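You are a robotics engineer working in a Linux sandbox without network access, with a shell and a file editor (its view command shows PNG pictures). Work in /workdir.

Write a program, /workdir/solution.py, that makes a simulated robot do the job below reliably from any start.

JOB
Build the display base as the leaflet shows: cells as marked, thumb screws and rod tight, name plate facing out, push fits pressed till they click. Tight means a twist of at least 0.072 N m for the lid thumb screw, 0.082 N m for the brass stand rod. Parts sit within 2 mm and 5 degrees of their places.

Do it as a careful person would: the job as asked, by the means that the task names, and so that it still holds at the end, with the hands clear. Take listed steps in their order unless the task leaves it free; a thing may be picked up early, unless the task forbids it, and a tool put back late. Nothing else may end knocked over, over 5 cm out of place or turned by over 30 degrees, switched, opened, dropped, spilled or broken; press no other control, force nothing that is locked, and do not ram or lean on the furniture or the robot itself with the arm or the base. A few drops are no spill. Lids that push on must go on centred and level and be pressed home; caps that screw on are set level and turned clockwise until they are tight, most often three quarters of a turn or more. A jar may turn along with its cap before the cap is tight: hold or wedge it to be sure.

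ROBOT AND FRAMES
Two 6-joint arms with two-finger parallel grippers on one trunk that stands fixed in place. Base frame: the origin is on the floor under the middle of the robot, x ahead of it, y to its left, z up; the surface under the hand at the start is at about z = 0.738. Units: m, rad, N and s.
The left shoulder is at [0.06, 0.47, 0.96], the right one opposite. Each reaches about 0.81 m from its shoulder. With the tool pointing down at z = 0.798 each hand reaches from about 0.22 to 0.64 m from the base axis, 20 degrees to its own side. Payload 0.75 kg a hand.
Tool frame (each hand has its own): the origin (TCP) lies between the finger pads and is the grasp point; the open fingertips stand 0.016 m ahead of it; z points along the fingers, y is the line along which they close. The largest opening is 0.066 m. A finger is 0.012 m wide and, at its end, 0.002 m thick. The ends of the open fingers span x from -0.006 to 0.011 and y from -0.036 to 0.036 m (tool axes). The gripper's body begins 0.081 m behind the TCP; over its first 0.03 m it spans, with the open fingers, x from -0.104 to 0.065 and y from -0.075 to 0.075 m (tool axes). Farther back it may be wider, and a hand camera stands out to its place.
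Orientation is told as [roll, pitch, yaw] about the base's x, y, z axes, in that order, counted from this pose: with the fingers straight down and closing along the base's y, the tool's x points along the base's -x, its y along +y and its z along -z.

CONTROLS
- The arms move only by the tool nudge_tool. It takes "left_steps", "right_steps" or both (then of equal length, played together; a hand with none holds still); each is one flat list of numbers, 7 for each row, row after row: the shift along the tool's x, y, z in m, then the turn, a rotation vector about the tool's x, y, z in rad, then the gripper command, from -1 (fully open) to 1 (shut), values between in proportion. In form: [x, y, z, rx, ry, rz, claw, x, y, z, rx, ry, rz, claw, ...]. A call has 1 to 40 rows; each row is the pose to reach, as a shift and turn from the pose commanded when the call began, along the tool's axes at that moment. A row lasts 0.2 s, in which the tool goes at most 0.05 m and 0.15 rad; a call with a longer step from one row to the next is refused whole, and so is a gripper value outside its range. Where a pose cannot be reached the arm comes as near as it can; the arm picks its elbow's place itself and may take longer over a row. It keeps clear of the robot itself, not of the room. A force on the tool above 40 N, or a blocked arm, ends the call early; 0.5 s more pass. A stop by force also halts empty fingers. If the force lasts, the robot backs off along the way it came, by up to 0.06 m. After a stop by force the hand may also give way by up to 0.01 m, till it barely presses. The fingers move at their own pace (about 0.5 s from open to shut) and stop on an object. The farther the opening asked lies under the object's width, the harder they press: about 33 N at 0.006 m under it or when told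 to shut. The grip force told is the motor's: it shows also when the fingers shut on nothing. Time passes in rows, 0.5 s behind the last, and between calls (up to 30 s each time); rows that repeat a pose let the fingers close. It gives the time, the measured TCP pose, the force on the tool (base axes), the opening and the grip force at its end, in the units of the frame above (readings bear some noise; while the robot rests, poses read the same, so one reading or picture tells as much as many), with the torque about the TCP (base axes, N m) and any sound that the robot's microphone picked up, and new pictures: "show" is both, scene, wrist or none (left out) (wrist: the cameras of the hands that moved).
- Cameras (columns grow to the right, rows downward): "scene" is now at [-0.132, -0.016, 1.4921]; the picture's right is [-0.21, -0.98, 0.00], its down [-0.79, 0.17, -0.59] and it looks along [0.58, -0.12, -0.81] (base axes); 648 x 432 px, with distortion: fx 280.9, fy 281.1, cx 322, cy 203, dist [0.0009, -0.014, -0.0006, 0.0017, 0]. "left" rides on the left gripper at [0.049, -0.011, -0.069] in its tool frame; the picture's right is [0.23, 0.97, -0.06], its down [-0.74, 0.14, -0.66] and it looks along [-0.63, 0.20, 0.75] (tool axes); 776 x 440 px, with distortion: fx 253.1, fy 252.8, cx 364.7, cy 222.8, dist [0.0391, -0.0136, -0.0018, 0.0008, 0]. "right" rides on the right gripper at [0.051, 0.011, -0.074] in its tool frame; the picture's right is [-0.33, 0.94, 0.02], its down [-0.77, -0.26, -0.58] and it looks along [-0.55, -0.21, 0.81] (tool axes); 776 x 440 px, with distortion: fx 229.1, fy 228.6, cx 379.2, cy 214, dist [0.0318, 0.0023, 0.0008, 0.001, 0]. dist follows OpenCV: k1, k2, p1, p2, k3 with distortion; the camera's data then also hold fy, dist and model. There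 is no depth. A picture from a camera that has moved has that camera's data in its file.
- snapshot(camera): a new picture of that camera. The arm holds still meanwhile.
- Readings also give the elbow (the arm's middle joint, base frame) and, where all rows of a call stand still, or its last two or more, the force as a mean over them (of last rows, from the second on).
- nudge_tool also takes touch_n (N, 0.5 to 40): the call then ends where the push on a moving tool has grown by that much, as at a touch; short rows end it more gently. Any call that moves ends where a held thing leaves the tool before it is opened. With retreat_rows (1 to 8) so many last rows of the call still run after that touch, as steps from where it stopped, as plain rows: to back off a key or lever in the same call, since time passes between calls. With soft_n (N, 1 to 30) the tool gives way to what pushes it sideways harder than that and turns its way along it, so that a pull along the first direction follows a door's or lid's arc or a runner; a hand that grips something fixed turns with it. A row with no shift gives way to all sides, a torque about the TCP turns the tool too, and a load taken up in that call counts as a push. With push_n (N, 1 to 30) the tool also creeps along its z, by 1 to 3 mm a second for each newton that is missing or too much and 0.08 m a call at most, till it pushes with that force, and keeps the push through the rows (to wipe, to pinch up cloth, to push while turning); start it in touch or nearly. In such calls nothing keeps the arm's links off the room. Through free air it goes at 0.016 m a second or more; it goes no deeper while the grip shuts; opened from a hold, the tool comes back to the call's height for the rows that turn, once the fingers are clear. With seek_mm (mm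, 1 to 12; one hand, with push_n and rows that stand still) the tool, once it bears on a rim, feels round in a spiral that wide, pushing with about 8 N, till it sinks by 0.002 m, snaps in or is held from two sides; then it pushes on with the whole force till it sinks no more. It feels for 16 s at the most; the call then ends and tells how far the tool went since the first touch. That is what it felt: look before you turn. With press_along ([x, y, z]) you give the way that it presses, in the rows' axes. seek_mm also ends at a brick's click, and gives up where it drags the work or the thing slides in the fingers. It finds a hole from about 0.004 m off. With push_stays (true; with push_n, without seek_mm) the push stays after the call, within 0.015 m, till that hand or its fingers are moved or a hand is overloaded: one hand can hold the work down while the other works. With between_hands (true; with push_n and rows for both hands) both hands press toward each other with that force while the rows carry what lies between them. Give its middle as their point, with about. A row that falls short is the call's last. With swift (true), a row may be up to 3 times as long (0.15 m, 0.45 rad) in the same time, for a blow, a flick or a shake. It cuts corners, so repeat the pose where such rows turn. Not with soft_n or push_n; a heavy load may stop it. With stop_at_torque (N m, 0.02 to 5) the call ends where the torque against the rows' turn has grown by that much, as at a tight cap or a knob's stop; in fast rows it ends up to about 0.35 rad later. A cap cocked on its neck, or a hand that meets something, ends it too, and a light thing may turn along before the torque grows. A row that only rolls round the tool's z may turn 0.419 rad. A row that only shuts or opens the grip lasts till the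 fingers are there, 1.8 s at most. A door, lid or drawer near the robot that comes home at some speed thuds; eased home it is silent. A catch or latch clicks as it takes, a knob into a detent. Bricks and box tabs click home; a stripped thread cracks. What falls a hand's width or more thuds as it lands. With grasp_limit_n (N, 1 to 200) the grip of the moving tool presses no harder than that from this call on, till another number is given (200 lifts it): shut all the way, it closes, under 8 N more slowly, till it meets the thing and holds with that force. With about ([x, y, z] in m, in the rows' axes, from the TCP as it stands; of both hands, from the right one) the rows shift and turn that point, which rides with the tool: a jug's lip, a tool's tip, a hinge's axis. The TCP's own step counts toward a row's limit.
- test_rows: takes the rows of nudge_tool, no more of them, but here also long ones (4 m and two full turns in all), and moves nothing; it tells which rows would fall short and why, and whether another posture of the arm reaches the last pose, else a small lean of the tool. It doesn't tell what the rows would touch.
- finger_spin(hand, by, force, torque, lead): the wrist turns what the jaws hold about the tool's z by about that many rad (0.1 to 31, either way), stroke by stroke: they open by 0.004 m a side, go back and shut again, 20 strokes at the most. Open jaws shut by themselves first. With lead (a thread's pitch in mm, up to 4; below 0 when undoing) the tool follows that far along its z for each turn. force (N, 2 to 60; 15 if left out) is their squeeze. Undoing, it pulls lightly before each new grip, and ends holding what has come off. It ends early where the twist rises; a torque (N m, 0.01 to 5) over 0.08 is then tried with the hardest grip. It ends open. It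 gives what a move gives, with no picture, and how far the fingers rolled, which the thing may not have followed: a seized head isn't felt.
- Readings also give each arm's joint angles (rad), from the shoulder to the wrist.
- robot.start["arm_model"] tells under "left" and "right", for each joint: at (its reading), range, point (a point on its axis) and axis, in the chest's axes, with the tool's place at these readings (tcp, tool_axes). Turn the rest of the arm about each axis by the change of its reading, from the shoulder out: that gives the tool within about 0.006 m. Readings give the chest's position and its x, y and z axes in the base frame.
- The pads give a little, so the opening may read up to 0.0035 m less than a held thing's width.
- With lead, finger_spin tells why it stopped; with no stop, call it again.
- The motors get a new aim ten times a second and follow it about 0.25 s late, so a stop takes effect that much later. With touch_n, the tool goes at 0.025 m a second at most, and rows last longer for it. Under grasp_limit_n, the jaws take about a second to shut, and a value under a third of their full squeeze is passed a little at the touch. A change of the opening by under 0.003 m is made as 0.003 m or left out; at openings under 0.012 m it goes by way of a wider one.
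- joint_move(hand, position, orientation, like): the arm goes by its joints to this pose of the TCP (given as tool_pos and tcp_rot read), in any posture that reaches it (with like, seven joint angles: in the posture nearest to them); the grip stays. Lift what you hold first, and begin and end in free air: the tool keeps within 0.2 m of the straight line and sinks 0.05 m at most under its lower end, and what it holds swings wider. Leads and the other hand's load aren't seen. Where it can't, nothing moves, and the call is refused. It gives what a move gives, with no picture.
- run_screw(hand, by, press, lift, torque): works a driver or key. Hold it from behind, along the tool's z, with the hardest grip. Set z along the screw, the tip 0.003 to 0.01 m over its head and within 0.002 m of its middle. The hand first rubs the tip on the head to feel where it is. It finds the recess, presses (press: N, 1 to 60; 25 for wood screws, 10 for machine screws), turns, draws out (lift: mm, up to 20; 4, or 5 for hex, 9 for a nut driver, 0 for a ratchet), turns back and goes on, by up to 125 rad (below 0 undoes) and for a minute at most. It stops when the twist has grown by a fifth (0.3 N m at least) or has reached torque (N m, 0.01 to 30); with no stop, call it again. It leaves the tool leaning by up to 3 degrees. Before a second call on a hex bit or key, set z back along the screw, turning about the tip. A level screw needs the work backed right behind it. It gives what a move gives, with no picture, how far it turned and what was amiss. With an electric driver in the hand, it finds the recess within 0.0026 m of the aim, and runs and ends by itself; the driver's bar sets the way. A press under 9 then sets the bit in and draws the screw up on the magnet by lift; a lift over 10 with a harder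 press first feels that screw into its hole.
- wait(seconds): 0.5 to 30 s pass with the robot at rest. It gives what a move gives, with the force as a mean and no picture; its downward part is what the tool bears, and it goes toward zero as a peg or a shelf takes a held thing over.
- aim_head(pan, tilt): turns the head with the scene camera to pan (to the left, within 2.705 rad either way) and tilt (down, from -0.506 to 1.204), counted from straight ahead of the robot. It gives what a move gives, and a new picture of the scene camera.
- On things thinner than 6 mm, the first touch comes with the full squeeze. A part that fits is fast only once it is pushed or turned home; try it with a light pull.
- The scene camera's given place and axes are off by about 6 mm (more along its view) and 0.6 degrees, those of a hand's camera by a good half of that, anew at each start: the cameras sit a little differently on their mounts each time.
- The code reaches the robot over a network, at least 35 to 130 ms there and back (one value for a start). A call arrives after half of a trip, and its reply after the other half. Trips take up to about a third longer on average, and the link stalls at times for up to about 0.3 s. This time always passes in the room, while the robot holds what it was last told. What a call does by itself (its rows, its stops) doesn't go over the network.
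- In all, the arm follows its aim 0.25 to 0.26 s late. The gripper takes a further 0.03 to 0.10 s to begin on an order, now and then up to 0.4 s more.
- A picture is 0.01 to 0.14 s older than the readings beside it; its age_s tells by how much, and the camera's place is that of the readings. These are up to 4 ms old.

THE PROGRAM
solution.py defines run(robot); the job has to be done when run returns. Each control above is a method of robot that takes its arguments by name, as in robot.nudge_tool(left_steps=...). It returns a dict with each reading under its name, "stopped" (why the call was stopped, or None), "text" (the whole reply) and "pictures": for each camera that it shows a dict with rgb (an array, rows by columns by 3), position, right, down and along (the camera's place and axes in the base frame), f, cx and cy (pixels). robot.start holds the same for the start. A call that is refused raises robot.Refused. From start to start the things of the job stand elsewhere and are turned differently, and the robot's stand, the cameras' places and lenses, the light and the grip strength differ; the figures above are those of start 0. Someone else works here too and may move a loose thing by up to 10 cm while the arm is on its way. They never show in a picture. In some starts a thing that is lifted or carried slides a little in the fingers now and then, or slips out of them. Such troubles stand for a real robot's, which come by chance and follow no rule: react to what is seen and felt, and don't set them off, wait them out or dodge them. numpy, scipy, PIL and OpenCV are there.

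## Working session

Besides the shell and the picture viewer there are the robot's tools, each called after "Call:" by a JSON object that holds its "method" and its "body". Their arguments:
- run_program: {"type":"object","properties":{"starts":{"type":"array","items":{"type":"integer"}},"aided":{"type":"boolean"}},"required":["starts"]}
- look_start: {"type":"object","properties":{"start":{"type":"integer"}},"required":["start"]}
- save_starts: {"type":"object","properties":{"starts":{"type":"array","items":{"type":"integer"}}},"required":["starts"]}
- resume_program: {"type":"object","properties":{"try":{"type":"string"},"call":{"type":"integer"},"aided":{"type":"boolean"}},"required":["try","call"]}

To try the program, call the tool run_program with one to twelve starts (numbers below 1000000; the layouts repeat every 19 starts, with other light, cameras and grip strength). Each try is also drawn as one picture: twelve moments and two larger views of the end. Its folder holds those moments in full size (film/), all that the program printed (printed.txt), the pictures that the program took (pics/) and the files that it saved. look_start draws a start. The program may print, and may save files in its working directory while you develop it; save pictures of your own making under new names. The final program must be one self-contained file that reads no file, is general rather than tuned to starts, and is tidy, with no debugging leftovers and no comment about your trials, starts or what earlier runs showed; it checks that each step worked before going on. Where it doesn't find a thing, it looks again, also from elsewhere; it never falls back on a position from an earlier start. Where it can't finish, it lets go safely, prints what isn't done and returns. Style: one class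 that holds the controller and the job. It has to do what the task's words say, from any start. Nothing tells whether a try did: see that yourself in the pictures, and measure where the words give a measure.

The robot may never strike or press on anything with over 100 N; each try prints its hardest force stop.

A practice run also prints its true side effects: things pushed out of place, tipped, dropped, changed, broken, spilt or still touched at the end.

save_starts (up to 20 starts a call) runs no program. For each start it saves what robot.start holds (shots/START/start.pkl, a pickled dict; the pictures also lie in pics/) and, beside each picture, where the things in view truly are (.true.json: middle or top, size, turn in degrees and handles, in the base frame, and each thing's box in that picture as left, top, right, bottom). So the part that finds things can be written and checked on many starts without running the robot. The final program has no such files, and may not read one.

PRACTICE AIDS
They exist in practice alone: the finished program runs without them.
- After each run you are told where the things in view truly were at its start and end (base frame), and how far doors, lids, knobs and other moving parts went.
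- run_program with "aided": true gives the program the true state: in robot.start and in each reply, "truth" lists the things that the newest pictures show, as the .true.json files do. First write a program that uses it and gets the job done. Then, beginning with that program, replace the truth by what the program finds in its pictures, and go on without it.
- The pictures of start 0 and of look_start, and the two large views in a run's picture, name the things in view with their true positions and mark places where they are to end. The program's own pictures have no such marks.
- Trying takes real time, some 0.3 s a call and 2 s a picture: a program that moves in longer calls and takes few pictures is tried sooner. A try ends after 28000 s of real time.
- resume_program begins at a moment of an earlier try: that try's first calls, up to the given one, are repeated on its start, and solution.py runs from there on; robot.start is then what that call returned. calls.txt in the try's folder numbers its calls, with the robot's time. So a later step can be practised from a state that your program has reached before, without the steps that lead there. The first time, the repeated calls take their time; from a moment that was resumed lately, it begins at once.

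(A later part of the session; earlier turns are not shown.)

```bash
cd /workdir && cat dev/proto.py dev/devrun.py dev/hooks.py; cat solution.py
```

```text
from devrun import *
def tr(b,*names): return [(t['name'],[round(x*1e3) for x in t['centre']+t['foot_top_z']],t['yaw'],t['tilt']) for t in b.robot.reply.get('truth',[]) if any(n in t['name'] for n in names) and 'centre' in t]
def fetch(b,step):
    kind=step[0];sup,G=b.goal(step);t=time.time()
    for k in range(4):
        plan,part=min(((b.route(p,G),p) for p in b.parts if p.kind==kind and p.step is None),key=lambda x:x[0].cost)
        log('=====',kind,plan.arm.hand,'cost %.2f'%plan.cost,plan.final,plan.grasp.point*1e3,plan.depth,'tilt',[round(math.acos(-b.grasp_pose(plan.grasp,S,0)[2,2])/DEG) for S in (plan.start,plan.end)],'%.0fs'%(time.time()-t))
        try: b.pick(part,plan)
        except Setback as e:
            log('SETBACK',e);b.forget(part);b.search(b.look_round(plan.arm,[part.pose[:3,3]]*3,.22));continue
        a=plan.arm;log('width',a.width*1e3,plan.grasp.width*1e3)
        if plan.final: break
        T=plan.end@inv(part.in_hand);b.travel(a,shifted(T,.03*UP));b.slide(a,T,.005,free=False);b.grip(a,plan.release);part.pose=b.tool(a)@part.in_hand;a.load=None;b.slide(a,shifted(T,.04*UP))
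    b.job=Record(plan=plan,part=part,step=step,var=inv(G)@plan.end,arm=a);return b.job
def Tat(b,h,off=(0,0)): j=b.job;return shifted(b.goal(j.step)[1]@j.var,np.r_[off,h])@inv(j.part.in_hand)
def st(b,n):
    j=b.job;a=j.arm;d=step_between(b.goal(j.step)[1]@j.var,b.tool(a)@j.part.in_hand);log(f'  >> [{b.robot.n}]',n,d*U,'w %.1f'%(a.width*1e3),'F',a.wrench);return d[2]
def hover(b):
    j=b.job;a=j.arm;part=j.part;touch=j.step[3]*MM*b.scale;sup=b.goal(j.step)[0]
    b.travel(a,Tat(b,touch+.03))
    for k in range(2):
        v=b.observe(a);b.check_hold(a,v)
        if sup is not b.box and part.kind!='cap': sup.pose,_=b.refit([v],sup,spread((1,1,.3),(.3,.3,.5)),[(part.model,part.pose)])
        b.settle(a,Tat(b,touch+.004),part.in_hand[:3,3],(2,.3)[k]*MM,(2,4)[k])
    st(b,'above')
def lower(b,off=(0,0)):
    j=b.job;h=j.step[3]*MM*b.scale
    for k in range(9):
        b.slide(j.arm,Tat(b,h-.004,off),.002,free=False);g=st(b,'probe')
        if g>h-.0015: return g
        h=g
    return g
def ramp(b,forces=(8,14,20,26)):
    a=b.job.arm;b.heard='';F0=4
    for F in forces:
        r=b.press(a,a.q,[(F+F0)/2,F,F]);st(b,F);F0=F
        if r or b.heard: break
    return b.heard
def release(b):
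    j=b.job;a=j.arm;part=j.part
    b.press(a,a.q,[8,3,0]);b.grip(a,j.plan.release);part.pose=b.tool(a)@part.in_hand;a.load=None
    b.slide(a,shifted(b.tool(a),.035*UP),free=False);b.grip(a,.05);final(b)
def final(b):
    j=b.job;part=j.part;part.step=None;part.pose,_=b.refit([b.observe(j.arm)],part,spread(3,5));part.step=1
    log('  final',step_between(b.goal(j.step)[1]@j.var,part.pose)*U,sorted(tr(b,part.kind),key=lambda t:norm(np.array(t[1][:3])*MM-apply(b.kit@part.pose,part.model.middle)))[:1])
def poke(b,a,point,width,forces=(10,17,24,31)):
    R=b.tool(a);b.heard='';a.claw=float(1-2*width/OPENING)
    for f in (1,.75,.5,.25,0):
        T=pose(turn(f*turn_vector(turn_onto(R[:3,2],-UP)))@R[:3,:3],point);T=T@pose(p=-TIP+(0 if f==1 else np.sign(T[2,0])*.004*np.array([1,0,0])));q=b.joints(a,shifted(T,.02*UP))
        if q is not None and q[2]>.6: break
    b.slide(a,shifted(T,.02*UP));b.settle(a,shifted(T,.006*UP),TIP,.7*MM,3);b.slide(a,shifted(T,-.002*UP),.002,free=False);F0=3
    log('  poke',f,step_between(T,b.tool(a))*U)
    for F in forces:
        r=b.press(a,a.q,[(F+F0)/2,F,F]);F0=F;log('  poke',F,step_between(T,b.tool(a))*U,a.wrench,a.width)
        if r or b.heard: break
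    b.press(a,a.q,[8,3,0]);b.slide(a,shifted(b.tool(a),.035*UP),free=False);b.grip(a,.05);return b.heard
TOP={'cell':(None,.004),'board':((5,-16,32),0),'flasher':((0,0,10.6),0),'lamp':((0,0,18),.010),'cap':((0,0,15.2),0),'plate':((0,0,24),0),'mount':((0,0,19),.012)}
def wiggle(b,amp=4,F=5,n=36):
    """spiral by the wrist under a light push"""
    j=b.job;a=j.arm;h=st(b,'before wiggle');q=b.joints(a,Tat(b,h));J=arm_frames(a.hand,q)[1];rows=[]
    for k in range(n):
        r=amp*(k+1)/n;f=np.array([r*math.cos(k*1.05),r*math.sin(k*1.05),-F]);rows.append(b.resting_aim(q)+f@J[:3]/STIFFNESS+np.eye(6)[5]*.003*r*math.sin(k*.45)*(j.part.kind=='lid'))
    b.send(a,rows+[b.resting_aim(q)-F*J[2]/STIFFNESS]*2);return st(b,'wiggled')
def place(b,step,off=(0,0)):
    j=fetch(b,step);hover(b);save(b);return seat(b,off)
def seat(b,off=(0,0)):
    j=b.job;step=j.step;h=lower(b,off);part=j.part;rim=(5 if part.kind=='lid' else step[3])*MM*b.scale
    for amp in (2.5,4):
        if h>rim-.0025: h=wiggle(b,amp)
    ok=ramp(b,(8,) if part.kind in('cell','lid') else (8,14,20,26,31));b.check_hold(j.arm,b.look(j.arm));st(b,'pressed');save(b)
    if not ok and part.kind not in('cell','lid'): return False
    release(b)
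    if not ok and part.kind=='cell': ok=poke(b,j.arm,part.pose[:3,3]+.0065*UP,.004);final(b)
    save(b);return ok or part.kind=='lid'
def about(T,c,th): return pose(rz(th),c)@pose(p=-c)@T
def sweep(b,a,T,c,way,limit=3.2):
    path=[];q=b.joints(a,T)
    for th in np.arange(.06,limit,.06):
        n=b.joints(a,about(T,c,way*th))
        if n is None or n[2]<.5 or abs(n-q).max()>.5: break
        path.append(n);q=n
    return path
def stroke(b,a,T,c,F=3,limit=3.2):
    path=sweep(b,a,T,c,-1,limit);rows=[];q0=a.q
    for q in path: rows.append(b.resting_aim(q,np.sign(q-q0))-F*arm_frames(a.hand,q)[1][2]/STIFFNESS);q0=q
    r=b.send(a,rows+rows[-1:]);log('stroke',len(path)*.06*57.3,r)
def vertical(b,a,point,j6):
    T=min((pose(rz(y)@POINTING_DOWN,point) for y in np.arange(0,6.28,.05)),key=lambda T:9 if b.joints(a,T) is None else abs(b.joints(a,T)[5]-j6));return T
def lean(b,a,poses,forces):
    rows=[];q0=a.q
    for T,f in zip(poses,forces):
        q=b.joints(a,T);rows.append(b.resting_aim(q,np.sign(q-q0)*(abs(q-q0)>.002)*bool(rows))+np.array(f)@arm_frames(a.hand,q)[1][:3]/STIFFNESS);q0=q
    return b.send(a,rows+rows[-1:])
def tilted(b,h,off,way,ang):
    T=Tat(b,h,off);c=(T@b.job.part.in_hand)[:3,3];return pose(turn(ang*np.cross(UP,way)),c)@pose(p=-c)@T
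def trial(b,mode,off):
    j=b.job;a=j.arm;part=j.part;rim=j.step[3]*MM*b.scale;log('TRIAL',mode,off*1e3)
    b.slide(a,shifted(b.tool(a),(rim+.004-st(b,'start'))*UP),.005,free=False);b.check_hold(a,b.observe(a));tip=part.in_hand[:3,3]
    if mode=='seek':
        b.settle(a,Tat(b,rim+.002,off),tip,.7*MM,2);b.slide(a,Tat(b,rim-.002,off),.002,free=False);st(b,'land')
        J=arm_frames(a.hand,a.q)[1];d=unit(J[:3]@(-J[2]/STIFFNESS));d=unit(d-UP);log('dir',d)
        b.send(a,[a.aim]*5,push_n=5,seek_mm=3,press_along=(forward(a.hand,a.aim)[:3,:3].T@d).tolist());h=st(b,'RESULT');return h
    way=unit(b.tool(a)[:3,1]*(1,1,0))
    if mode=='radial': way=np.cross(UP,way)
    way*=np.sign(way@(b.box.pose[:3,3]*-1));ang=12*DEG;o=off-.003*way[:2]
    b.settle(a,tilted(b,rim+.003,o,way,ang),tip,.7*MM,2);T=tilted(b,rim-.001,o,way,ang);b.slide(a,T,.002,free=False);log('way',way);st(b,'land')
    T=tilted(b,rim,off,way,ang);lean(b,a,[T]*8,[way*f-4*UP for f in np.linspace(0,3.5,8)]);st(b,'dragged')
    lean(b,a,[tilted(b,rim-.001,off,way,x) for x in np.linspace(ang,0,8)]+[Tat(b,rim-.002,off)]*4,[way*3-4*UP]*8+[way*f-4*UP for f in (2,1,0,0)]);return st(b,'RESULT')
from hooks import *
m=module(os.path.abspath('built.py'));globals().update({k:v for k,v in vars(m).items() if k[0]!='_'})
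U=np.array([1e3,1e3,1e3,57.3,57.3,57.3])
class Dev(Builder):
    def follow(s,arm,path,**kw):
        q0=arm.q
        try: super().follow(arm,path,**kw)
        finally:
            log(f' [{s.robot.n}] follow',arm.hand[0],len(path),'to',s.tool(arm)[:3,3]*1e3,'miss',step_between(s.tool(arm,path[-1]),s.tool(arm))*U,'F',arm.wrench[:3])
            with open('servo.pkl','ab') as f: pickle.dump((arm.hand,q0,path,arm.aim,arm.q,arm.trim.copy(),kw),f)
    def calibrate(s,arm,view):
        t=time.time();A=s.tool(arm);g=super().calibrate(arm,view)
        log(f' [{s.robot.n}] calib',g,step_between(A,s.tool(arm))*U,'scale %.4f'%s.scale,'%.1fs'%(time.time()-t));return g
    def report(s):
        for a in s.arms.values():
            log(a.hand,'base',a.errors[:6]*U,'off',a.errors[6:12]*57.3,'sag',a.errors[12:18]*1e3,'mount',a.errors[18:24]*U)
            for g in a.sightings: e=s.sighting_miss(a,g,a.errors);log('   ','kit' if g.q is not None else 'fin',e*U,round(norm(g.weights@e),1))
def slim(views): return [Record(**{**vars(v),'rgb':v.rgb.astype(np.float16),'log':None,'arm':v.arm.hand}) for v in views]
sys.path.insert(0,'/workdir');from mont import mont
CROPS=[]
def crop(v,c,half,things=(),others=(),size=300,gamma=1,label=''):
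    u=project(v,c);h=half*v.f[0]/apply(inv(v.pose),c)[2];k=size/(2*h);R=-np.eye(2)
    A=np.c_[k*R,size/2-k*R@u]
    im=cv2.warpAffine(v.rgb[...,::-1].astype(np.float32),A,(size,size),flags=cv2.INTER_CUBIC)
    im=(255*(im.clip(0,255)/255)**gamma).astype(np.uint8)
    for th,col in zip((things,others),((0,255,0),(255,255,0))):
      if th:
        for p in visible_edges(v,th,others if th is things else things,max(1.2,8/k)).pixel@A[:,:2].T+A[:,2]: cv2.circle(im,tuple(int(round(x*8)) for x in p),4,col,-1,cv2.LINE_AA,3)
    cv2.putText(im,label,(3,13),0,.45,(0,255,255),1)
    return im
def dump(im,name):
    os.makedirs('crops',exist_ok=True);cv2.imwrite(f'crops/{len(CROPS):03d}_{name}.png',im);CROPS.append(name)
def _refit(s,views,thing,doubt,others=()):
    t=time.time();T,share=Builder.refit(s,views,thing,doubt,others);M=pose(p=thing.model.middle);d=step_between(thing.pose@M,T@M)
    if thing is views[0].arm.load: R=views[0].tool[:3,:3].T;d=np.r_[R@d[:3],R@d[3:]]
    log(f' [{s.robot.n}] refit',thing.kind,'held' if thing is views[0].arm.load else '','%.2f'%share,d*U,'at',(T@M)[:3,3]*1e3,'crop',len(CROPS),'%.1fs'%(time.time()-t))
    dump(crop(views[0],(T@M)[:3,3],max(.028,.6*norm(thing.model.high-thing.model.low)),[(thing.model,T)],[*s.scenery(thing),*others],340,.8,f'{len(CROPS)} [{s.robot.n}] {thing.kind} {share:.2f}'),thing.kind)
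    return T,share
def _track(s,view,group,*a):
    P=group[0].pose;A=view.tool;ok=Builder.track(s,view,group,*a);r=s._res;log(f' [{s.robot.n}] observe',group[0].kind,'%.2f'%r.share,r.count,(step_between(P,group[0].pose)*U)[[0,1,5]],(step_between(A,view.tool)*U)[2:5]);return ok
def _match(s,*a): s._res=Builder.match(s,*a);return s._res
def _take(s,reply):
    r=Builder.take(s,reply);x=[l for l in reply.get('text','').splitlines() if l[:5] not in ('left_','left ','right','chest','clock','head ') and 'pic' not in l.lower()]
    if x and hasattr(s,'kit'): log(f' [{s.robot.n}] TEXT',' | '.join(x)[:400])
    return r
Dev.refit,Dev.track,Dev.take,Dev.match=_refit,_track,_take,_match
def views_of(b,run):
    V=pickle.load(open(f'/workdir/runs/{run}/views.pkl','rb'))
    for v in V: v.rgb=v.rgb.astype(np.float32);v.log=np.log(v.rgb+12);v.arm=b.arms[v.arm]
    return V
def fresh(b):
    bp,mp=b.box.pose,b.mat.pose;b.set_scale(b.scale);b.box.pose,b.mat.pose=bp,mp
    for a in b.arms.values():
        if not hasattr(a,'trim'): a.trim=np.zeros((3,6));a.astray=False
        if not hasattr(a,'fix'): a.fix=np.eye(4)
    for p in b.parts: p.model=solid(PART_SHAPES[p.kind],b.scale)
    return b
"""development wrapper: builds the sources, logs calls, saves and restores the controller state"""
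import glob,sys,time,pickle,os,types,json,traceback
os.environ['OMP_NUM_THREADS']=os.environ['OPENBLAS_NUM_THREADS']='1'
def source(): return ''.join(open(f).read() for f in sorted(glob.glob('/workdir/src/*.py')))
def module(path=None):
    m=types.ModuleType('built');sys.modules['built']=m;t=source();path=path or '/workdir/tmp/built.py';open(path,'w').write(t)
    exec(compile(t,path,'exec'),m.__dict__);m.cv2.setNumThreads(1);m.np.set_printoptions(precision=2,suppress=True,linewidth=200);return m
class Proxy:
    def __init__(s,robot,n=0): s._r=robot;s.n=n;s.start=robot.start;s.Refused=robot.Refused;s.truth={};s.last=robot.start;s.wall=0;s.note(robot.start)
    def note(s,r):
        t=r.get('truth')
        if t:
            for x in (t if isinstance(t,list) else t['things']):
                if 'size' in x:
                    L=s.truth.setdefault(x['name'],[]);L[:]=[u for u in L if sum((a-b)**2 for a,b in zip(u['centre'],x['centre']))>.01**2]+[x]
    def __getattr__(s,k):
        f=getattr(s._r,k)
        def g(**kw):
            t=time.time()
            try: r=f(**kw)
            finally: s.n+=1;s.wall+=time.time()-t
            s.note(r)
            if 'left_width' in r: s.last=r
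            s.reply=r
            return r
        return g
def log(*a):
    with open('log.txt','a') as f: print(*a,file=f)
def save(b,name=None):
    d={k:v for k,v in vars(b).items() if k!='robot'};d['_truth']=b.robot.truth
    pickle.dump(d,open(f'state_{name or b.robot.n}.pkl','wb'));log('== saved state at call',b.robot.n)
def restore(cls,robot,path,n):
    b=cls.__new__(cls);d=pickle.load(open(path,'rb'));b.robot=Proxy(robot,n);b.robot.truth=d.pop('_truth');vars(b).update(d);return b
import sys; sys.path.insert(0,'/workdir/dev')
from proto import *
def run(robot):
    t=time.time();b=fresh(restore(Dev,robot,'/workdir/runs/018_start0/state_227.pkl',227));R=np.random.default_rng(0)
    for mode in ['side']*4+['radial']*3+['seek']*2:
        trial(b,mode,R.normal(size=2)*.5*MM);log('t',time.time()-t)
    print('calls',b.robot.n,'time',time.time()-t,b.robot.wall)
```

```bash
cd /workdir && cat src/e_find.py; cat dev/lg.sh; cat mont.py dev/off.py dev/mock.py dev/ed.py; ls runs; ls runs/020_start0 runs/020_start0/pics | head -60
```

```text
# ---------------------------------------------------------------- finding things

def plan_view(view, xs, ys, z, pitch):
    """The picture as a map of the level z: the places of its cells, their pixels and their colours."""
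    x, y = np.meshgrid(np.arange(*xs, pitch), np.arange(*ys, pitch))
    places = np.stack([x, y, np.full_like(x, z)], -1)
    pixels = project(view, places)
    return places, pixels, between_pixels(view.rgb, pixels)


def moved_view(view, T):
    return Record(**{**vars(view), "pose": T @ view.pose})


def find_kit(view):
    """Finds the bright oblong mat with the box from the head: the kit's pose, its scale and the share of edges met."""
    level, scale, pitch = 0.747, 0.96, 4 * MM
    size = np.array([800, 300]) * scale * MM / pitch
    guesses = []
    for yaw in np.arange(-130, -49, 2) * DEG:
        places, _, rgb = plan_view(moved_view(view, pose(rz(-yaw))), (-0.9, 0.9), (0, 0.9), level, pitch)
        red = np.log(rgb[..., 0] + 12)
        inner, edge, outer = (cv2.boxFilter(red, -1, tuple((size + ring).astype(int) | 1), normalize=False)
                              for ring in (-14, 0, 14))
        score = (edge - inner) / (size.prod() - (size - 14).prod()) - (outer - edge) / ((size + 14).prod() - size.prod())
        guesses.append((score.max(), yaw, places.reshape(-1, 3)[score.argmax()]))
    _, yaw, middle = max(guesses, key=lambda guess: guess[0])
    kit = pose(rz(yaw)) @ pose(p=middle + (0, 20 * MM, 0))
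    models = solid(box_shapes(), scale), solid(mat_shapes(), scale)
    eye = view.pose[:3, 3]
    for rough in (1, 0.4):
        doubt = np.c_[spread((10, 6, 0), (0.4, 0.4, 1.5), kit), np.r_[0.025 * (kit[:3, 3] - eye), 0, 0, 0]]
        result = fit([view], [(model, kit) for model in models], [], kit[:3, 3], rough * doubt, 3)
        kit = result.move @ kit
    stretch = (eye[2] - level) / (eye[2] - kit[2, 3])
    return pose(rz(math.atan2(kit[1, 0], kit[0, 0])), eye + stretch * (kit[:3, 3] - eye)), scale * stretch, result.share


def find_leaflet(view):
    """The leaflet that leans back behind the mat, as a list of obstacles."""
    places, _, rgb = plan_view(view, (-0.4, 0.36), (-0.1, 0.42), TABLE_LEVEL * MM, 4 * MM)
    red = rgb[..., 0]
    bright = (red > 0.7 * np.median(red[places[..., 1] < 0.1])) & (places[..., 1] > 0.145)
    bright = ndimage.binary_opening(ndimage.binary_closing(bright, np.ones((1, 25))), np.ones((2, 15)))
    if not bright.any():
        return []
    low, high = places[bright].min(0), places[bright].max(0)
    board = solid([block("white", (low[0] / MM - 20, high[0] / MM + 20), (0, 60), (0, 330))], 1)
    return [(board, pose(rx(-33 * DEG), (0, low[1], low[2])))]


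def ground(things, places):
    """The height of the things' top under each place."""
    sky = np.array([0, 0, 8.0])
    rays = unit(places.reshape(-1, 3) - sky)
    depth = cast(things, sky, rays)[0]
    return np.maximum(sky[2] + depth * rays[:, 2], TABLE_LEVEL * MM).reshape(places.shape[:-1])


def expect(view, things):
    """Notes in a view which stuff each pixel would show with only these things there, and how it would look."""
    rows, columns = view.valid.shape
    view.grid = np.stack(np.meshgrid(np.arange(0.0, columns, 2), np.arange(0.0, rows, 2)), -1)
    hits = cast([*things, *view.cover], view.pose[:3, 3], rays_through(view, view.grid.reshape(-1, 2)))
    view.depth, view.stuff = (a.reshape(view.grid.shape[:2]) for a in hits[:2])
    view.depth[ndimage.binary_dilation(view.stuff == STUFF["finger"], iterations=5) | ~view.valid[::2, ::2]] = 0
    view.tints = TINTS.astype(np.float32)
    for name, affected in (("mat", slice(None)), ("table", STUFF["table"])):
        sample = view.log[::2, ::2][(view.stuff == STUFF[name]) & (view.depth > 0) & (view.depth < 0.45)]
        if len(sample) > 200:
            view.tints[affected] += np.median(sample, 0) - view.tints[STUFF[name]]


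def expect_too(view, model, T):
    """Adds one more thing to what a view is expected to show."""
    frame = project(view, apply(T, model.frame))
    near = ((view.grid >= frame.min(0)) & (view.grid <= frame.max(0))).all(-1)
    depth, stuff = cast([(model, T)], view.pose[:3, 3], rays_through(view, view.grid[near]))[:2]
    view.stuff[near] = np.where(depth < view.depth[near], stuff, view.stuff[near])
    view.depth[near] = np.minimum(depth, view.depth[near])


def likeness(view, colours, stuff):
    """The log likelihood that log colours belong to a stuff."""
    red, green, blue = np.moveaxis(np.maximum(colours, colours[..., 1:2] - 1.1) - view.tints[stuff], -1, 0)
    odd = (np.stack([green, red - green, blue - green], -1) / VARIETY[stuff]) ** 2
    return -4 * np.log1p(odd.sum(-1) / 5) - np.log(VARIETY[stuff]).sum(-1)


def evidence(view, pixels, stuffs):
    """How much (-1 to 1) pixels speak for the likeliest of some stuffs rather than for what is expected there."""
    colours = at_pixels(view.log, pixels)
    best = np.max([likeness(view, colours, stuff) for stuff in stuffs], 0)
    rival = np.maximum(likeness(view, colours, at_pixels(view.stuff, pixels / 2)), 0)
    return np.tanh((best - rival) / 3)


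def in_sight(view, points, pixels):
    return at_pixels(view.depth, pixels / 2) > norm(points - view.pose[:3, 3]) - 4 * MM


def colour_match(views, model, T):
    """How much (-1 to 1) the pictures' colours speak for a part at the pose T."""
    marks = [np.zeros(3)]
    for view in views:
        frame = project(view, apply(T, model.frame))
        pixels = np.stack(np.meshgrid(*np.linspace(frame.min(0), frame.max(0), 26).T), -1).reshape(-1, 2)
        depth, stuff = cast([(model, T)], view.pose[:3, 3], rays_through(view, pixels))[:2]
        shown = (depth < at_pixels(view.depth, pixels / 2) + 2 * MM) & (stuff != STUFF["unknown"])
        marks.append(evidence(view, pixels[shown], [stuff[shown]]))
    return np.concatenate(marks).mean()


def coloured_spots(views, kind, model, things):
    """The places just above the known things at which all pictures show a part's main colour."""
    pitch, size = 3 * MM, np.sort(model.high - model.low)
    x, y = np.meshgrid(np.arange(-0.53, 0.53, pitch), np.arange(-0.23, 0.26, pitch))
    floor = np.stack([x, y, np.minimum(ground(things, np.stack([x, y, 0 * x], -1)), 0.04)], -1)
    floor[..., 2] = ndimage.grey_opening(floor[..., 2], 13)
    points = floor + np.array(MAIN_COLOURS[kind][1])[:, None, None, None] * MM * UP
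    total, count = np.zeros((2, *points.shape[:-1]), np.float32)
    for view in views:
        close = norm(floor[..., :2] - view.pose[:2, 3]) < 1.3 * view.pose[2, 3]
        pixels = project(view, points[:, close])
        seen = in_sight(view, points[:, close], pixels)
        total[:, close] += seen * at_pixels(view.marks, pixels / 2)
        count[:, close] += seen
    sure = np.maximum(total / (count + 0.4), 0).max(0)
    too_wide = ndimage.uniform_filter(sure, int((2 * size[1] + 0.02) / pitch)) > 0.45
    sure *= ~ndimage.maximum_filter(too_wide, int((2 * size[1] + 0.05) / pitch))
    blobs = ndimage.gaussian_filter(sure, 0.22 * size[1] / pitch) - ndimage.gaussian_filter(sure, size[1] / pitch)
    peaks = (blobs == ndimage.maximum_filter(blobs, 9)) & (blobs > 0.02)
    return floor[peaks][np.argsort(-blobs[peaks])[:10]]


def rough_pose(views, poses, model, body, spot, slack):
    """The pose near a spot in which points of a part cover the most pixels of their colour; slack lets it rise and lean."""
    random = np.random.default_rng(int(10 * slack))
    extent = norm(np.ptp(apply(poses[0], model.frame), axis=0)[:2])
    sizes = np.array([0.17 * extent, 0.17 * extent, 5 * MM * slack, 5 * DEG * slack, 5 * DEG * slack, 15 * DEG])
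    poses = np.array(poses) @ pose(p=model.middle)
    guesses = np.c_[random.normal(size=(1200, 6)), random.integers(len(poses), size=1200)]
    for jitter, keep in ((0.6, 25), (0.35, 12), (0.2, 8), (0.1, 5), (0, 1)):
        T = poses[guesses[:, 6].astype(int)]
        T[:, :3, :3] = Rotation.from_rotvec(guesses[:, 3:6] * sizes[3:]).as_matrix() @ T[:, :3, :3]
        T[:, :3, 3] += spot + guesses[:, :3] * sizes[:3]
        points = (body - model.middle) @ T[:, :3, :3].transpose(0, 2, 1) + T[:, None, :3, 3]
        score = sum(at_pixels(view.marks, project(view, points) / 2).mean(1) for view in views) / len(views)
        best = np.argsort(0.004 * (guesses[:, 2:5] ** 2).sum(1) - score)[:keep]
        guesses = np.r_[guesses[best], guesses[random.choice(best, 300)] + random.normal(size=(300, 7)) * np.r_[[jitter] * 6, 0]]
    return T[best[0]] @ pose(p=-model.middle), score[best[0]]


def part_at(views, kind, model, things, spot):
    """The best pose for a part near a spot, scored by its edges, its colours and whether it rests on something."""
    body = np.concatenate([wire_frame(shape) for shape in PART_SHAPES[kind] if shape.stuff in MAIN_COLOURS[kind][0]])
    body = (body.mean(0) + (body - body.mean(0)) * np.random.default_rng(0).uniform(0.7, 1, (len(body), 1))) * model.unit
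    body = np.random.default_rng(0).permutation(body)[:70]
    best = Record(score=0.0, pose=None)
    for slack, (number, face) in itertools.product((0.2, 1.0, 0.7), enumerate(FACES[kind])):
        guess, hint = rough_pose(views, rest_poses(kind, model, face, 24), model, body, spot, slack)
        middle = apply(guess, model.middle)
        doubt = spread((2.5, 2.5, 3.5 * slack), (6 * slack, 6 * slack, 5))
        for yaw in () if hint < -0.2 else (0,) if SYMMETRY[kind] > 1 and abs(face[2, 2]) > 0.99 else (0, math.pi):
            T = pose(turn(yaw * guess[:3, :3] @ face[2]), middle) @ pose(p=-middle) @ guess
            for rough in (1, 0.4):
                result = fit(views, [(model, T)], things, middle, rough * doubt, 2.5)
                T = result.move @ T
                if result.share < 0.35:
                    break
            else:
                gap = 0 if kind == "rod" else gap_between([(model, T)], things, 0.01)
                match = colour_match(views, model, T)
                score = result.share + 0.5 * min(match, 0.55) - 0.1 * bool(number) - 0.06 * max(abs(gap) / MM - 1.2, 0)
                if score > best.score + 0.02:
                    best = Record(score=score, pose=T, info=(hint, number, result.share, match, gap / MM))
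        if best.score > 1.08 or (slack == 1 and number == len(FACES[kind]) - 1 and best.score < 0.3):
            break
    return best


def find_parts(views, kind, model, things, wanted):
    """Up to so many loose parts of one kind among the things that the views expect, the surest first."""
    for view in views:
        view.marks = evidence(view, view.grid, [STUFF[name] for name in MAIN_COLOURS[kind][0]]) * (view.depth > 0)
        if kind == "plate":
            view.marks = (view.marks + 2 * ndimage.maximum_filter(view.marks, 3)) / 3
    chosen = []
    for spot in coloured_spots(views, kind, model, things):
        above = spot + MAIN_COLOURS[kind][1][-1] * MM * UP
        near = sorted((view for view in views if in_sight(view, above, project(view, above))),
                      key=lambda view: norm(view.pose[:3, 3] - spot))[:7]
        find = near and part_at(near, kind, model, things, spot)
        if find and find.score:
            rivals = [other for other in chosen if gap_between([(model, find.pose)], [(model, other.pose)], MM) < -1.2 * MM
                      or norm(apply(find.pose, model.middle) - apply(other.pose, model.middle)) < 0.01]
            if all(find.score > other.score for other in rivals):
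                chosen = [other for other in chosen if not any(other is rival for rival in rivals)] + [find]
        if sum(find.score > 1 for find in chosen) >= wanted:
            break
    return sorted(chosen, key=lambda find: -find.score)


SURVEY_SPOTS = ((60, -20), (20, 100), (30, -120), (190, -110), (330, -110), (420, -20), (320, 80), (170, 90), (80, 0))


#!/bin/bash
# compact view of a run's log
grep -v "${2:-follow\|observe}" /workdir/runs/$1/log.txt | cut -c1-${3:-170} | sed 's/  */ /g;s/\[ /[/g;s/\([0-9]\.[0-9]\)[0-9]\+\([] ]\)/\1\2/g;s/refit \([a-z ]*\) 0\.\([0-9]\)/fit \1 .\2/'
import sys,cv2,numpy as np
def mont(files,out,cols=2,sc=1.0,rot=True,crop=None):
    ims=[]
    for f in files:
        im=cv2.imread(f) if isinstance(f,str) else f
        if crop: im=im[crop[1]:crop[3],crop[0]:crop[2]]
        if rot: im=im[::-1,::-1]
        im=cv2.resize(np.ascontiguousarray(im),None,fx=sc,fy=sc,interpolation=cv2.INTER_CUBIC if sc>1 else cv2.INTER_AREA)
        if isinstance(f,str): cv2.putText(im,f.split('/')[-1][:-4],(3,14),0,0.5,(0,255,255),1)
        ims.append(im)
    h=max(i.shape[0] for i in ims);w=max(i.shape[1] for i in ims)
    rows=(len(ims)+cols-1)//cols
    M=np.zeros((rows*h,cols*w,3),np.uint8)
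    for k,i in enumerate(ims): M[k//cols*h:k//cols*h+i.shape[0],k%cols*w:k%cols*w+i.shape[1]]=i
    cv2.imwrite(out,M)
if __name__=='__main__':
    import argparse
    a=argparse.ArgumentParser();a.add_argument('f',nargs='+');a.add_argument('-o',default='/workdir/tmp/a.png');a.add_argument('-c',type=int,default=2);a.add_argument('-s',type=float,default=1);a.add_argument('-n',action='store_true');a.add_argument('-k',default=None)
    a=a.parse_args();mont(a.f,a.o,a.c,a.s,not a.n,[int(v) for v in a.k.split(',')] if a.k else None)
"""offline helpers"""
import sys;sys.path.insert(0,'/workdir/dev');sys.path.insert(0,'/workdir')
from mock import *
from mont import mont
m=module()
globals().update({k:v for k,v in vars(m).items() if k[0]!='_'})
U=np.array([1e3,1e3,1e3,57.3,57.3,57.3])
def crop(v,c,half,things=(),others=(),size=300,gamma=1,label='',upright=True):
    """crop round the world point c, half in m"""
    u=project(v,c);h=half*v.f[0]/apply(inv(v.pose),c)[2];k=size/(2*h)
    d=unit(project(v,c+1e-3*UP)-u) if upright else np.array([0,1.])
    R=np.array([[-d[1],d[0]],[-d[0],-d[1]]])
    A=np.c_[k*R,size/2-k*R@u]
    im=cv2.warpAffine(v.rgb[...,::-1].astype(np.float32),A,(size,size),flags=cv2.INTER_CUBIC)
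    im=(255*(im.clip(0,255)/255)**gamma).astype(np.uint8)
    if things:
        for p in visible_edges(v,things,others,max(1.2,6/k)).pixel@A[:,:2].T+A[:,2]: cv2.circle(im,tuple(int(round(x*8)) for x in p),5,(0,255,0),-1,cv2.LINE_AA,3)
    cv2.putText(im,label,(3,13),0,.45,(0,255,255),1)
    return im
def show(ims,cols=4): mont(ims,'/workdir/tmp/a.png',cols,rot=False)
def centre(p): return apply(p.pose,(p.model.low+p.model.high)/2)
def near(V,c,n): return sorted([v for v in V if at_pixels(v.valid,project(v,c)) and cast(v.cover,v.pose[:3,3],unit(c-v.pose[:3,3])[None])[3][0]<0],key=lambda v:norm(v.pose[:3,3]-c))[:n]
def gt(st):
    b,V,P,s=layout(m,st)
    for p,(k,T) in zip(P,pickle.load(open('/workdir/tmp/gt.pkl','rb'))[0][st]): p.pose=T
    return b,V,P
from hooks import *
NAMES={'base lid':'lid','name plate':'plate','battery cell':'cell','dimmer board':'board','flasher module':'flasher','lid thumb screw':'screw','dimmer cap':'cap','uplight lamp':'lamp','brass stand rod':'rod','hull mount':'mount'}
def truths(st):
    L=[]
    for c in ('scene','left','right'):
        for t in json.load(open(f'/workdir/shots/{st%19}/pics/000_{c}.true.json'))['things']:
            if not any(t['name']==u['name'] and t['centre']==u['centre'] for u in L): L.append(t)
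    return L
def true_kit(m,L):
    tr={t['name']:t for t in L};b=tr['display base box']
    return m.pose(m.rz(b['yaw']*m.DEG),(*b['centre'][:2],b['foot_top_z'][0])),tr['display base board']['size'][0]/.8
def true_parts(m,L,s):
    K,_=true_kit(m,L);out=[];np=m.np
    for t in L:
        k=NAMES.get(t['name'])
        if not k: continue
        mod=m.solid(m.PART_SHAPES[k],s);R=m.rz(t['yaw']*m.DEG)
        if k=='cell': R=R@m.ry(np.pi/2)
        elif t['tilt']>50: R=R@m.rz(np.pi/2)@m.ry(np.pi/2)
        out.append(m.Record(kind=k,model=mod,pose=m.inv(K)@m.pose(R,t['centre'])@m.pose(p=-(mod.low+mod.high)/2),tilt=t['tilt'],seat=None))
    return out
def mock(m,st):
    L=truths(st);b=m.Builder(m.Record(start=pickle.load(open(f'/workdir/shots/{st}/start.pkl','rb'))));b.kit,s=true_kit(m,L);b.set_scale(s)
    b.parts=true_parts(m,L,s);v=m.make_view(b.robot.start['pictures']['scene']);b.furniture=m.find_leaflet(m.moved_view(v,m.inv(m.find_kit(v)[0])));return b
def load_run(m,run,name='survey'):
    np=m.np;b=m.Builder.__new__(m.Builder);d=pickle.load(open(f'/workdir/runs/{run}/state_{name}.pkl','rb'));d.pop('_truth');vars(b).update(d);b.set_scale(b.scale)
    V=pickle.load(open(f'/workdir/runs/{run}/views.pkl','rb'))
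    for v in V: v.rgb=v.rgb.astype(np.float32);v.log=np.log(v.rgb+12);v.arm=b.arms[v.arm]
    return b,V

def survey_run(st): return {0:'007',13:'007'}.get(st,'011' if st<10 else '012')+f'_start{st}'
def layout(m,st):
    b,V=load_run(m,survey_run(st));L=truths(st);K,s=true_kit(m,L);return b,V,true_parts(m,L,s),s
def sub(f,a,b):
    import glob;f,=glob.glob('/workdir/src/'+f+'*.py') if len(f)<3 else [f]
    t=open(f).read();assert t.count(a)==1,(f,a,t.count(a));open(f,'w').write(t.replace(a,b))
def between(f,a,b,new):
    """replaces from the start of a up to the start of b"""
    import glob;f,=glob.glob('/workdir/src/'+f+'*.py') if len(f)<3 else [f]
    t=open(f).read();assert t.count(a)==1,(f,a,t.count(a));i=t.index(a);j=t.index(b,i+1) if b else len(t);open(f,'w').write(t[:i]+new+t[j:])
002_start0
003_start0
004_start0
004_start13
005_start0
006_start0
007_start0
007_start13
008_start0
009_start0
010_start0
011_start1
011_start2
011_start3
011_start4
011_start5
011_start6
011_start7
011_start8
011_start9
012_start10
012_start11
012_start12
012_start14
012_start15
012_start16
012_start17
012_start18
013_start0
014_start0
015_start0
016_start0
017_start0
018_start0
019_start0
020_start0
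runs/020_start0:
built.py
calls.txt
crops
film
film.png
log.txt
pics
printed.txt
servo.pkl
solution.py

runs/020_start0/pics:
271_right.json
271_right.png
273_right.json
273_right.png
279_right.json
279_right.png
286_right.json
286_right.png
292_right.json
292_right.png
298_right.json
298_right.png
306_right.json
306_right.png
313_right.json
313_right.png
321_right.json
321_right.png
327_right.json
327_right.png
```

```bash
cd /workdir && cat runs/020_start0/log.txt | cut -c1-200 | head -150
```

```text
TRIAL side [ 0.06 -0.07]
  >> [227] start [ 0.63  0.75 12.   -0.24 -0.63  0.46] w 14.0 F [-4.6  -6.    7.8   0.01  0.13 -0.01]
 [228] follow r 2 to [ 75.82 -15.19  68.46] miss [-0.45 -0.31  0.52 -0.15  0.17  0.21] F [ 3.1  4.9 -4.6]
 [229] observe mat 0.97 242 [-0.11 -0.08  0.07] [ 0.12 -0.5   0.08]
 [229] observe box 0.66 340 [-0.02 -0.03  0.1 ] [-0.18  0.35  0.2 ]
 [229] refit screw held 0.96 [-0.14  0.08  0.18  0.3   0.08 -0.38] at [80.84 -7.35 49.32] crop 0 0.0s
 [230] follow r 8 to [ 73.1  -14.19  66.29] miss [-0.08  0.04 -0.04  0.22  0.17  0.14] F [-3.3 -4.6  2.2]
 [231] follow r 3 to [ 73.43 -13.94  64.09] miss [ 0.25  0.29  1.76 -0.06  0.02 -0.46] F [-4.3 -6.   4.7]
way [-0.85  0.53  0.  ]
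  >> [231] land [  2.88  -1.49  12.47  -6.48 -10.11  -0.46] w 14.0 F [-4.3  -6.    4.7   0.04  0.    0.12]
  >> [232] dragged [  1.26  -0.25  12.19  -6.48 -10.05  -0.07] w 14.0 F [-0.4  -0.9   5.5  -0.15  0.07 -0.1 ]
  >> [233] RESULT [-0.65  0.5  12.   -0.08 -0.11  0.46] w 14.3 F [-0.6  -0.7   6.9  -0.04  0.04 -0.08]
t 33.36303424835205
TRIAL side [0.32 0.05]
  >> [233] start [-0.65  0.5  12.   -0.08 -0.11  0.46] w 14.3 F [-0.6  -0.7   6.9  -0.04  0.04 -0.08]
 [234] follow r 2 to [ 76.32 -16.01  66.83] miss [ 0.97 -0.55 -1.12 -0.23 -0.44  0.06] F [ 4.3  4.5 -5.1]
 [235] observe mat 0.98 241 [-0.07  0.11 -0.08] [ 0.13 -0.34 -0.14]
 [235] observe box 0.67 338 [-0.19  0.15 -0.16] [-0.14  0.54 -0.08]
 [235] refit screw held 0.95 [-0.16 -0.04  0.19  0.34  0.13 -0.43] at [81.17 -8.04 47.86] crop 1 0.0s
 [236] follow r 8 to [ 73.21 -14.45  65.69] miss [ 0.03  0.02 -0.64  0.01  0.03 -0.06] F [-4.2 -5.1  1. ]
 [237] follow r 2 to [ 73.22 -14.43  63.88] miss [ 0.04  0.04  1.55 -0.05 -0.19  0.01] F [-4.7 -4.9  6.6]
way [-0.85  0.53  0.  ]
  >> [237] land [  3.    -1.53  12.3   -6.45 -10.34   0.01] w 14.3 F [-4.7  -4.9   6.6   0.05  0.17 -0.01]
  >> [238] dragged [  0.95  -0.49  12.31  -6.67 -10.21   0.25] w 14.3 F [-2.1  -5.7   3.9  -0.12 -0.1   0.03]
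  >> [239] RESULT [-1.24  0.46 11.83 -0.02 -0.02  0.53] w 14.3 F [-0.3   2.3   7.8  -0.17  0.04 -0.07]
t 68.67034244537354
TRIAL side [-0.27  0.18]
  >> [239] start [-1.24  0.46 11.83 -0.02 -0.02  0.53] w 14.3 F [-0.3   2.3   7.8  -0.17  0.04 -0.07]
 [240] follow r 2 to [ 74.8  -16.36  67.34] miss [ 0.26 -0.45 -0.58 -0.01  0.09  0.09] F [ 4.   4.5 -4.9]
 [241] observe mat 0.98 243 [ 0.01 -0.    0.01] [ 0.15 -0.59  0.08]
 [241] observe box 0.68 337 [ 0.16  0.32 -0.25] [-0.15  0.54  0.17]
 [241] refit screw held 0.93 [-0.1  -0.03  0.05  0.17 -0.13 -0.21] at [79.64 -7.98 48.37] crop 2 0.0s
 [242] follow r 8 to [ 72.53 -14.06  66.43] miss [-0.19  0.38  0.12 -0.11  0.17  0.09] F [-2.3 -4.8  1.6]
 [243] follow r 3 to [ 71.45 -13.49  63.92] miss [-1.26  0.94  1.62  0.16  0.32  0.18] F [-3.2 -2.5  3. ]
way [-0.85  0.53  0.  ]
  >> [243] land [ 0.82 -0.36 12.3  -6.23 -9.84  0.18] w 14.3 F [-3.2  -2.5   3.   -0.03  0.04 -0.1 ]
  >> [244] dragged [ 0.39 -0.37 12.28 -6.67 -9.69 -0.05] w 14.3 F [-0.9  -2.5   3.6  -0.12  0.02 -0.12]
  >> [245] RESULT [-1.08  0.49 11.95 -0.01  0.1   0.14] w 14.3 F [-0.2   0.2   5.7  -0.11  0.   -0.17]
t 102.48402714729309
TRIAL side [0.65 0.47]
  >> [245] start [-1.08  0.49 11.95 -0.01  0.1   0.14] w 14.3 F [-0.2   0.2   5.7  -0.11  0.   -0.17]
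 [246] follow r 2 to [ 75.72 -16.42  68.24] miss [ 0.88 -0.47  0.33 -0.2  -0.37  0.15] F [ 3.9  5.5 -5.1]
 [247] observe mat 0.97 241 [-0.08  0.12 -0.01] [ 0.26 -0.47 -0.16]
 [247] observe box 0.62 332 [-0.13 -0.26  0.42] [-0.21  0.34  0.19]
 [247] refit screw held 0.93 [ 0.05  0.01 -0.03  0.07  0.13 -0.09] at [80.51 -8.12 49.29] crop 3 0.0s
 [248] follow r 8 to [ 73.57 -13.54  65.87] miss [-0.09  0.3  -0.48  0.02  0.17  0.  ] F [-3.3 -4.6  2.3]
 [249] follow r 3 to [ 72.4  -12.98  63.77] miss [-1.26  0.86  1.42  0.27  0.21  0.24] F [-3.1 -4.3  3.3]
way [-0.84  0.54  0.  ]
  >> [249] land [ 1.77 -0.11 12.13 -6.22 -9.88  0.23] w 14.3 F [-3.1  -4.3   3.3  -0.09  0.1  -0.14]
  >> [250] dragged [ 0.76  0.11 12.2  -6.67 -9.58  0.07] w 14.3 F [-0.1  -1.4   3.3  -0.08  0.01 -0.13]
  >> [251] RESULT [ 0.05  0.83 11.89  0.05  0.17  0.09] w 14.3 F [-0.5   0.8   6.3  -0.09  0.03 -0.1 ]
t 135.83505845069885
TRIAL radial [-0.35 -0.63]
  >> [251] start [ 0.05  0.83 11.89  0.05  0.17  0.09] w 14.3 F [-0.5   0.8   6.3  -0.09  0.03 -0.1 ]
 [252] follow r 2 to [ 77.55 -16.55  66.33] miss [ 1.54 -1.19 -1.56 -0.16 -0.39 -0.03] F [ 2.9  2.9 -4.7]
 [253] observe mat 0.97 243 [ 0.24 -0.17  0.01] [ 0.14 -0.43 -0.17]
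 [253] observe box 0.67 331 [ 0.05  0.23 -0.46] [-0.28  0.52  0.18]
 [253] refit screw held 0.93 [-0.   -0.05 -0.02  0.07  0.1  -0.09] at [82.3  -8.3  47.27] crop 4 0.0s
 [254] follow r 8 to [ 76.85 -15.65  68.16] miss [-0.52 -1.49 -0.02  0.1  -0.01  0.13] F [ 1.3  0.8 -3.8]
 [255] follow r 1 to [ 77.45 -14.1   68.85] miss [ 0.15  0.4  -0.33  0.07  0.02 -0.13] F [ 2.6  2.2 -1.9]
 [256] follow r 3 to [ 78.   -13.14  65.12] miss [ 0.63  1.01  0.94 -0.11  0.29 -0.16] F [-3.3 -4.6  2. ]
way [ 0.54  0.84 -0.  ]
  >> [256] land [ -1.5   -2.21  11.65 -10.21   6.78  -0.14] w 14.3 F [-3.3  -4.6   2.   -0.11 -0.06 -0.02]
  >> [257] dragged [ -4.24  -0.37  11.83 -10.04   7.02   0.8 ] w 14.3 F [ 0.3  -0.4   1.4  -0.13  0.12 -0.11]
  >> [258] RESULT [-4.87  0.56 12.    0.29  0.61  0.7 ] w 14.3 F [ 0.6   1.8   6.5   0.1  -0.01  0.08]
t 170.66693305969238
TRIAL radial [-0.31  0.02]
  >> [258] start [-4.87  0.56 12.    0.29  0.61  0.7 ] w 14.3 F [ 0.6   1.8   6.5   0.1  -0.01  0.08]
 [259] follow r 2 to [ 73.34 -18.09  65.31] miss [ 2.   -1.91 -2.55 -0.45 -0.42 -0.08] F [ 3.6  5.3 -4.6]
 [260] observe mat 0.98 236 [ 0.01  0.08 -0.01] [ 0.25 -0.49 -0.22]
 [260] observe box 0.69 349 [-0.14 -0.03  0.04] [-0.36  0.48  0.02]
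 [260] refit screw held 0.94 [ 0.05  0.01 -0.13 -0.11  0.03  0.14] at [77.76 -9.86 46.3 ] crop 5 0.0s
 [261] follow r 8 to [ 77.   -12.04  69.24] miss [-0.29  1.31  1.12  0.46  0.1  -0.02] F [ 1.2  1.8 -3.9]
 [262] follow r 1 to [ 77.39 -14.01  67.92] miss [ 0.11 -0.68 -0.5  -0.21  0.04 -0.09] F [ 1.3  2.1 -1.3]
 [263] follow r 3 to [ 77.39 -14.01  65.01] miss [ 0.1  -0.66  0.9  -0.16  0.18 -0.07] F [-0.7 -0.4  3.6]
way [ 0.54  0.84 -0.  ]
  >> [263] land [ -1.93  -3.26  11.61 -10.27   6.64  -0.06] w 14.3 F [-0.7  -0.4   3.6  -0.07  0.09 -0.07]
  >> [264] dragged [ -5.97  -1.23  11.52 -10.28   7.25   0.98] w 14.3 F [-1.1  -0.6   1.7  -0.04  0.05 -0.08]
  >> [265] RESULT [-5.59  0.9  11.84  0.15  0.55  0.88] w 14.3 F [ 1.2   0.9   5.    0.09 -0.04  0.12]
t 201.27482056617737
TRIAL radial [-1.16 -0.11]
  >> [265] start [-5.59  0.9  11.84  0.15  0.55  0.88] w 14.3 F [ 1.2   0.9   5.    0.09 -0.04  0.12]
 [266] follow r 2 to [ 70.99 -15.96  66.77] miss [ 0.48 -0.33 -1.07 -0.14 -0.24 -0.07] F [ 3.7  5.5 -3.9]
 [267] observe mat 0.98 233 [-0.26  0.33 -0.02] [ 0.39 -0.52  0.  ]
 [267] observe box 0.66 360 [-0.2   0.04  0.22] [ 1.01 -0.56 -0.86]
 [267] refit screw held 0.91 [ 0.03 -0.01 -0.15  0.05  0.32 -0.06] at [74.98 -7.26 49.25] crop 6 0.0s
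 [268] follow r 8 to [ 74.53 -12.87  69.22] miss [-1.77  0.27  1.23  0.12  0.33  0.17] F [ 1.7  2.4 -3.3]
 [269] follow r 1 to [ 76.31 -13.25  69.91] miss [ 0.12 -0.05  0.22 -0.04 -0.08  0.03] F [-1.2 -2.2 -0.5]
 [270] follow r 4 to [ 77.17 -13.27  66.2 ] miss [ 0.87 -0.12  2.2   0.14 -0.15  0.12] F [-1.8  0.2  6.4]
way [ 0.53  0.84 -0.  ]
  >> [270] land [ -1.81  -2.69  12.94 -10.01   6.25   0.11] w 14.3 F [-1.8   0.2   6.4  -0.09  0.18 -0.08]
  >> [271] dragged [-6.87 -0.3  12.85 -9.97  7.37  0.66] w 14.3 F [-0.4  -2.6   2.4  -0.13  0.01 -0.06]
  >> [272] RESULT [-7.3   1.49 12.96  0.26  0.55  0.84] w 14.3 F [1.6  1.6  6.8  0.04 0.05 0.06]
t 230.4974958896637
TRIAL seek [-0.62 -0.37]
  >> [272] start [-7.3   1.49 12.96  0.26  0.55  0.84] w 14.3 F [1.6  1.6  6.8  0.04 0.05 0.06]
 [273] follow r 2 to [ 69.3  -15.78  65.66] miss [ 0.63 -1.03 -2.04 -0.19 -0.08  0.06] F [ 2.9  2.9 -4.1]
 [274] observe mat 0.95 248 [-0.16 -0.45  0.03] [-1.37  0.49  0.77]
 [274] observe box 0.72 362 [ 0.03 -0.14 -0.03] [ 1.43 -0.42 -0.94]
 [274] refit screw held 0.84 [-0.08 -0.13  0.06  0.13  2.43 -0.13] at [73.73 -7.49 46.98] crop 7 0.0s
 [275] follow r 4 to [ 74.78 -17.91  64.97] miss [ 0.37 -0.65 -0.29 -0.04  0.12  0.27] F [-0.5  1.5  1.9]
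 [276] follow r 3 to [ 74.35 -17.14  64.72] miss [-0.06  0.12  3.46  0.3  -0.3  -0.18] F [-7.2 -5.8  7.8]
  >> [276] land [-0.5  -0.11 13.26  0.3  -0.3  -0.18] w 14.3 F [-7.2  -5.8   7.8  -0.04  0.11  0.07]
dir [-0.16 -0.06 -0.99]
 [277] TEXT the right tool went since the first touch: [-0.0026, -0.0001, -0.0021]
  >> [277] RESULT [ 0.47 -2.5  11.4   1.36 -1.13 -3.07] w 14.3 F [ 2.3  -0.3  10.3  -0.14  0.01 -0.1 ]
t 313.0617573261261
TRIAL seek [-0.27 -0.16]
  >> [277] start [ 0.47 -2.5  11.4   1.36 -1.13 -3.07] w 14.3 F [ 2.3  -0.3  10.3  -0.14  0.01 -0.1 ]
 [278] follow r 3 to [ 70.02 -26.29  68.93] miss [-4.4  -6.5   1.99 -0.   -0.99  0.14] F [ 1.   0.2 -4.3]
 [279] observe mat 0.94 259 [ 0.12  0.04 -0.05] [-1.36  0.35  0.96]
 [279] observe box 0.69 312 [ 0.3  -0.03  0.11] [ 0.3   0.65 -0.05]
 [279] refit screw held 0.85 [-1.94  0.02 -1.22  0.19  1.55 -0.26] at [ 76.91 -17.8   52.32] crop 8 0.0s
 [280] follow r 5 to [ 68.02 -22.21  65.48] miss [-6.77 -4.8   2.79  0.43 -0.43  0.14] F [ 2.3  4.5 -4.1]
 [281] follow r 4 to [ 69.42 -20.71  66.09] miss [-5.37 -3.3   3.4   0.68 -0.45  0.33] F [ 2.7  5.1 -4.6]
 [282] follow r 6 to [ 69.51 -22.89  61.74] miss [-5.28 -5.48  3.06  0.16 -0.64  0.34] F [-1.2 -0.6  4.8]
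  >> [282] land [-5.31 -5.52 12.87  0.16 -0.63  0.34] w 14.3 F [-1.2  -0.6   4.8  -0.03 -0.02 -0.08]
dir [-0.15 -0.06 -0.99]
 [283] TEXT the right tool went since the first touch: [-0.0021, -0.0023, -0.0063]
  >> [283] RESULT [-2.92 -8.01  6.62  0.56 -0.56 -1.42] w 14.3 F [ 0.9  -5.6   5.9   0.04 -0.07  0.11]
t 393.2257082462311
```

```bash
cd /workdir && head -c 600 runs/020_start0/calls.txt; echo; tail -5 runs/020_start0/calls.txt | cut -c1-200; ls runs/018_start0/pics runs/019_start0/pics runs/018_start0 runs/019_start0; python mont.py runs/020_start0/pics/271_right.png runs/020_start0/pics/273_right.png -c 1 -s 1.5 -n
```

```text
1 2.4 s joint_move
2 4.8 s joint_move
3 6.0 s aim_head
4 13.3 s nudge_tool
5 13.4 s snapshot
6 22.2 s nudge_tool
7 24.6 s nudge_tool
8 24.6 s snapshot
9 30.1 s nudge_tool
10 30.1 s snapshot
11 34.2 s nudge_tool
12 34.2 s snapshot
13 39.2 s nudge_tool
14 39.3 s snapshot
15 42.7 s nudge_tool
16 42.8 s snapshot
17 47.6 s nudge_tool
18 47.7 s snapshot
19 52.9 s nudge_tool
20 53.0 s snapshot
21 56.3 s nudge_tool
22 56.4 s snapshot
23 62.8 s nudge_tool
24 68.7 s nudge_tool
25 68.8 s snapshot
26 72.2 s nudge_tool
27 72.3 s snapshot
28 77.2 s nudge_tool
29 77.3 s snapshot
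30 81.9 s nudge_tool
31 82.0 
279 540.1 s snapshot
280 542.4 s nudge_tool
281 544.0 s nudge_tool
282 546.0 s nudge_tool
283 563.0 s nudge_tool
runs/018_start0:
built.py
calls.txt
crops
film
film.png
log.txt
pics
printed.txt
servo.pkl
solution.py
state_194.pkl
state_200.pkl
state_205.pkl
state_222.pkl
state_227.pkl

runs/018_start0/pics:
212_right.json
212_right.png
213_right.json
213_right.png
216_right.json
216_right.png
221_right.json
221_right.png
224_right.json
224_right.png
226_right.json
226_right.png
229_right.json
229_right.png
239_right.json
239_right.png
244_right.json
244_right.png
247_right.json
247_right.png
251_right.json
251_right.png
254_right.json
254_right.png
256_right.json
256_right.png
258_right.json
258_right.png
268_right.json
268_right.png

runs/019_start0:
built.py
calls.txt
crops
film
film.png
log.txt
pics
printed.txt
servo.pkl
solution.py
state_233.pkl
state_245.pkl

runs/019_start0/pics:
270_right.json
270_right.png
272_right.json
272_right.png
276_right.json
276_right.png
278_right.json
278_right.png
285_right.json
285_right.png
287_right.json
287_right.png
289_right.json
289_right.png
```

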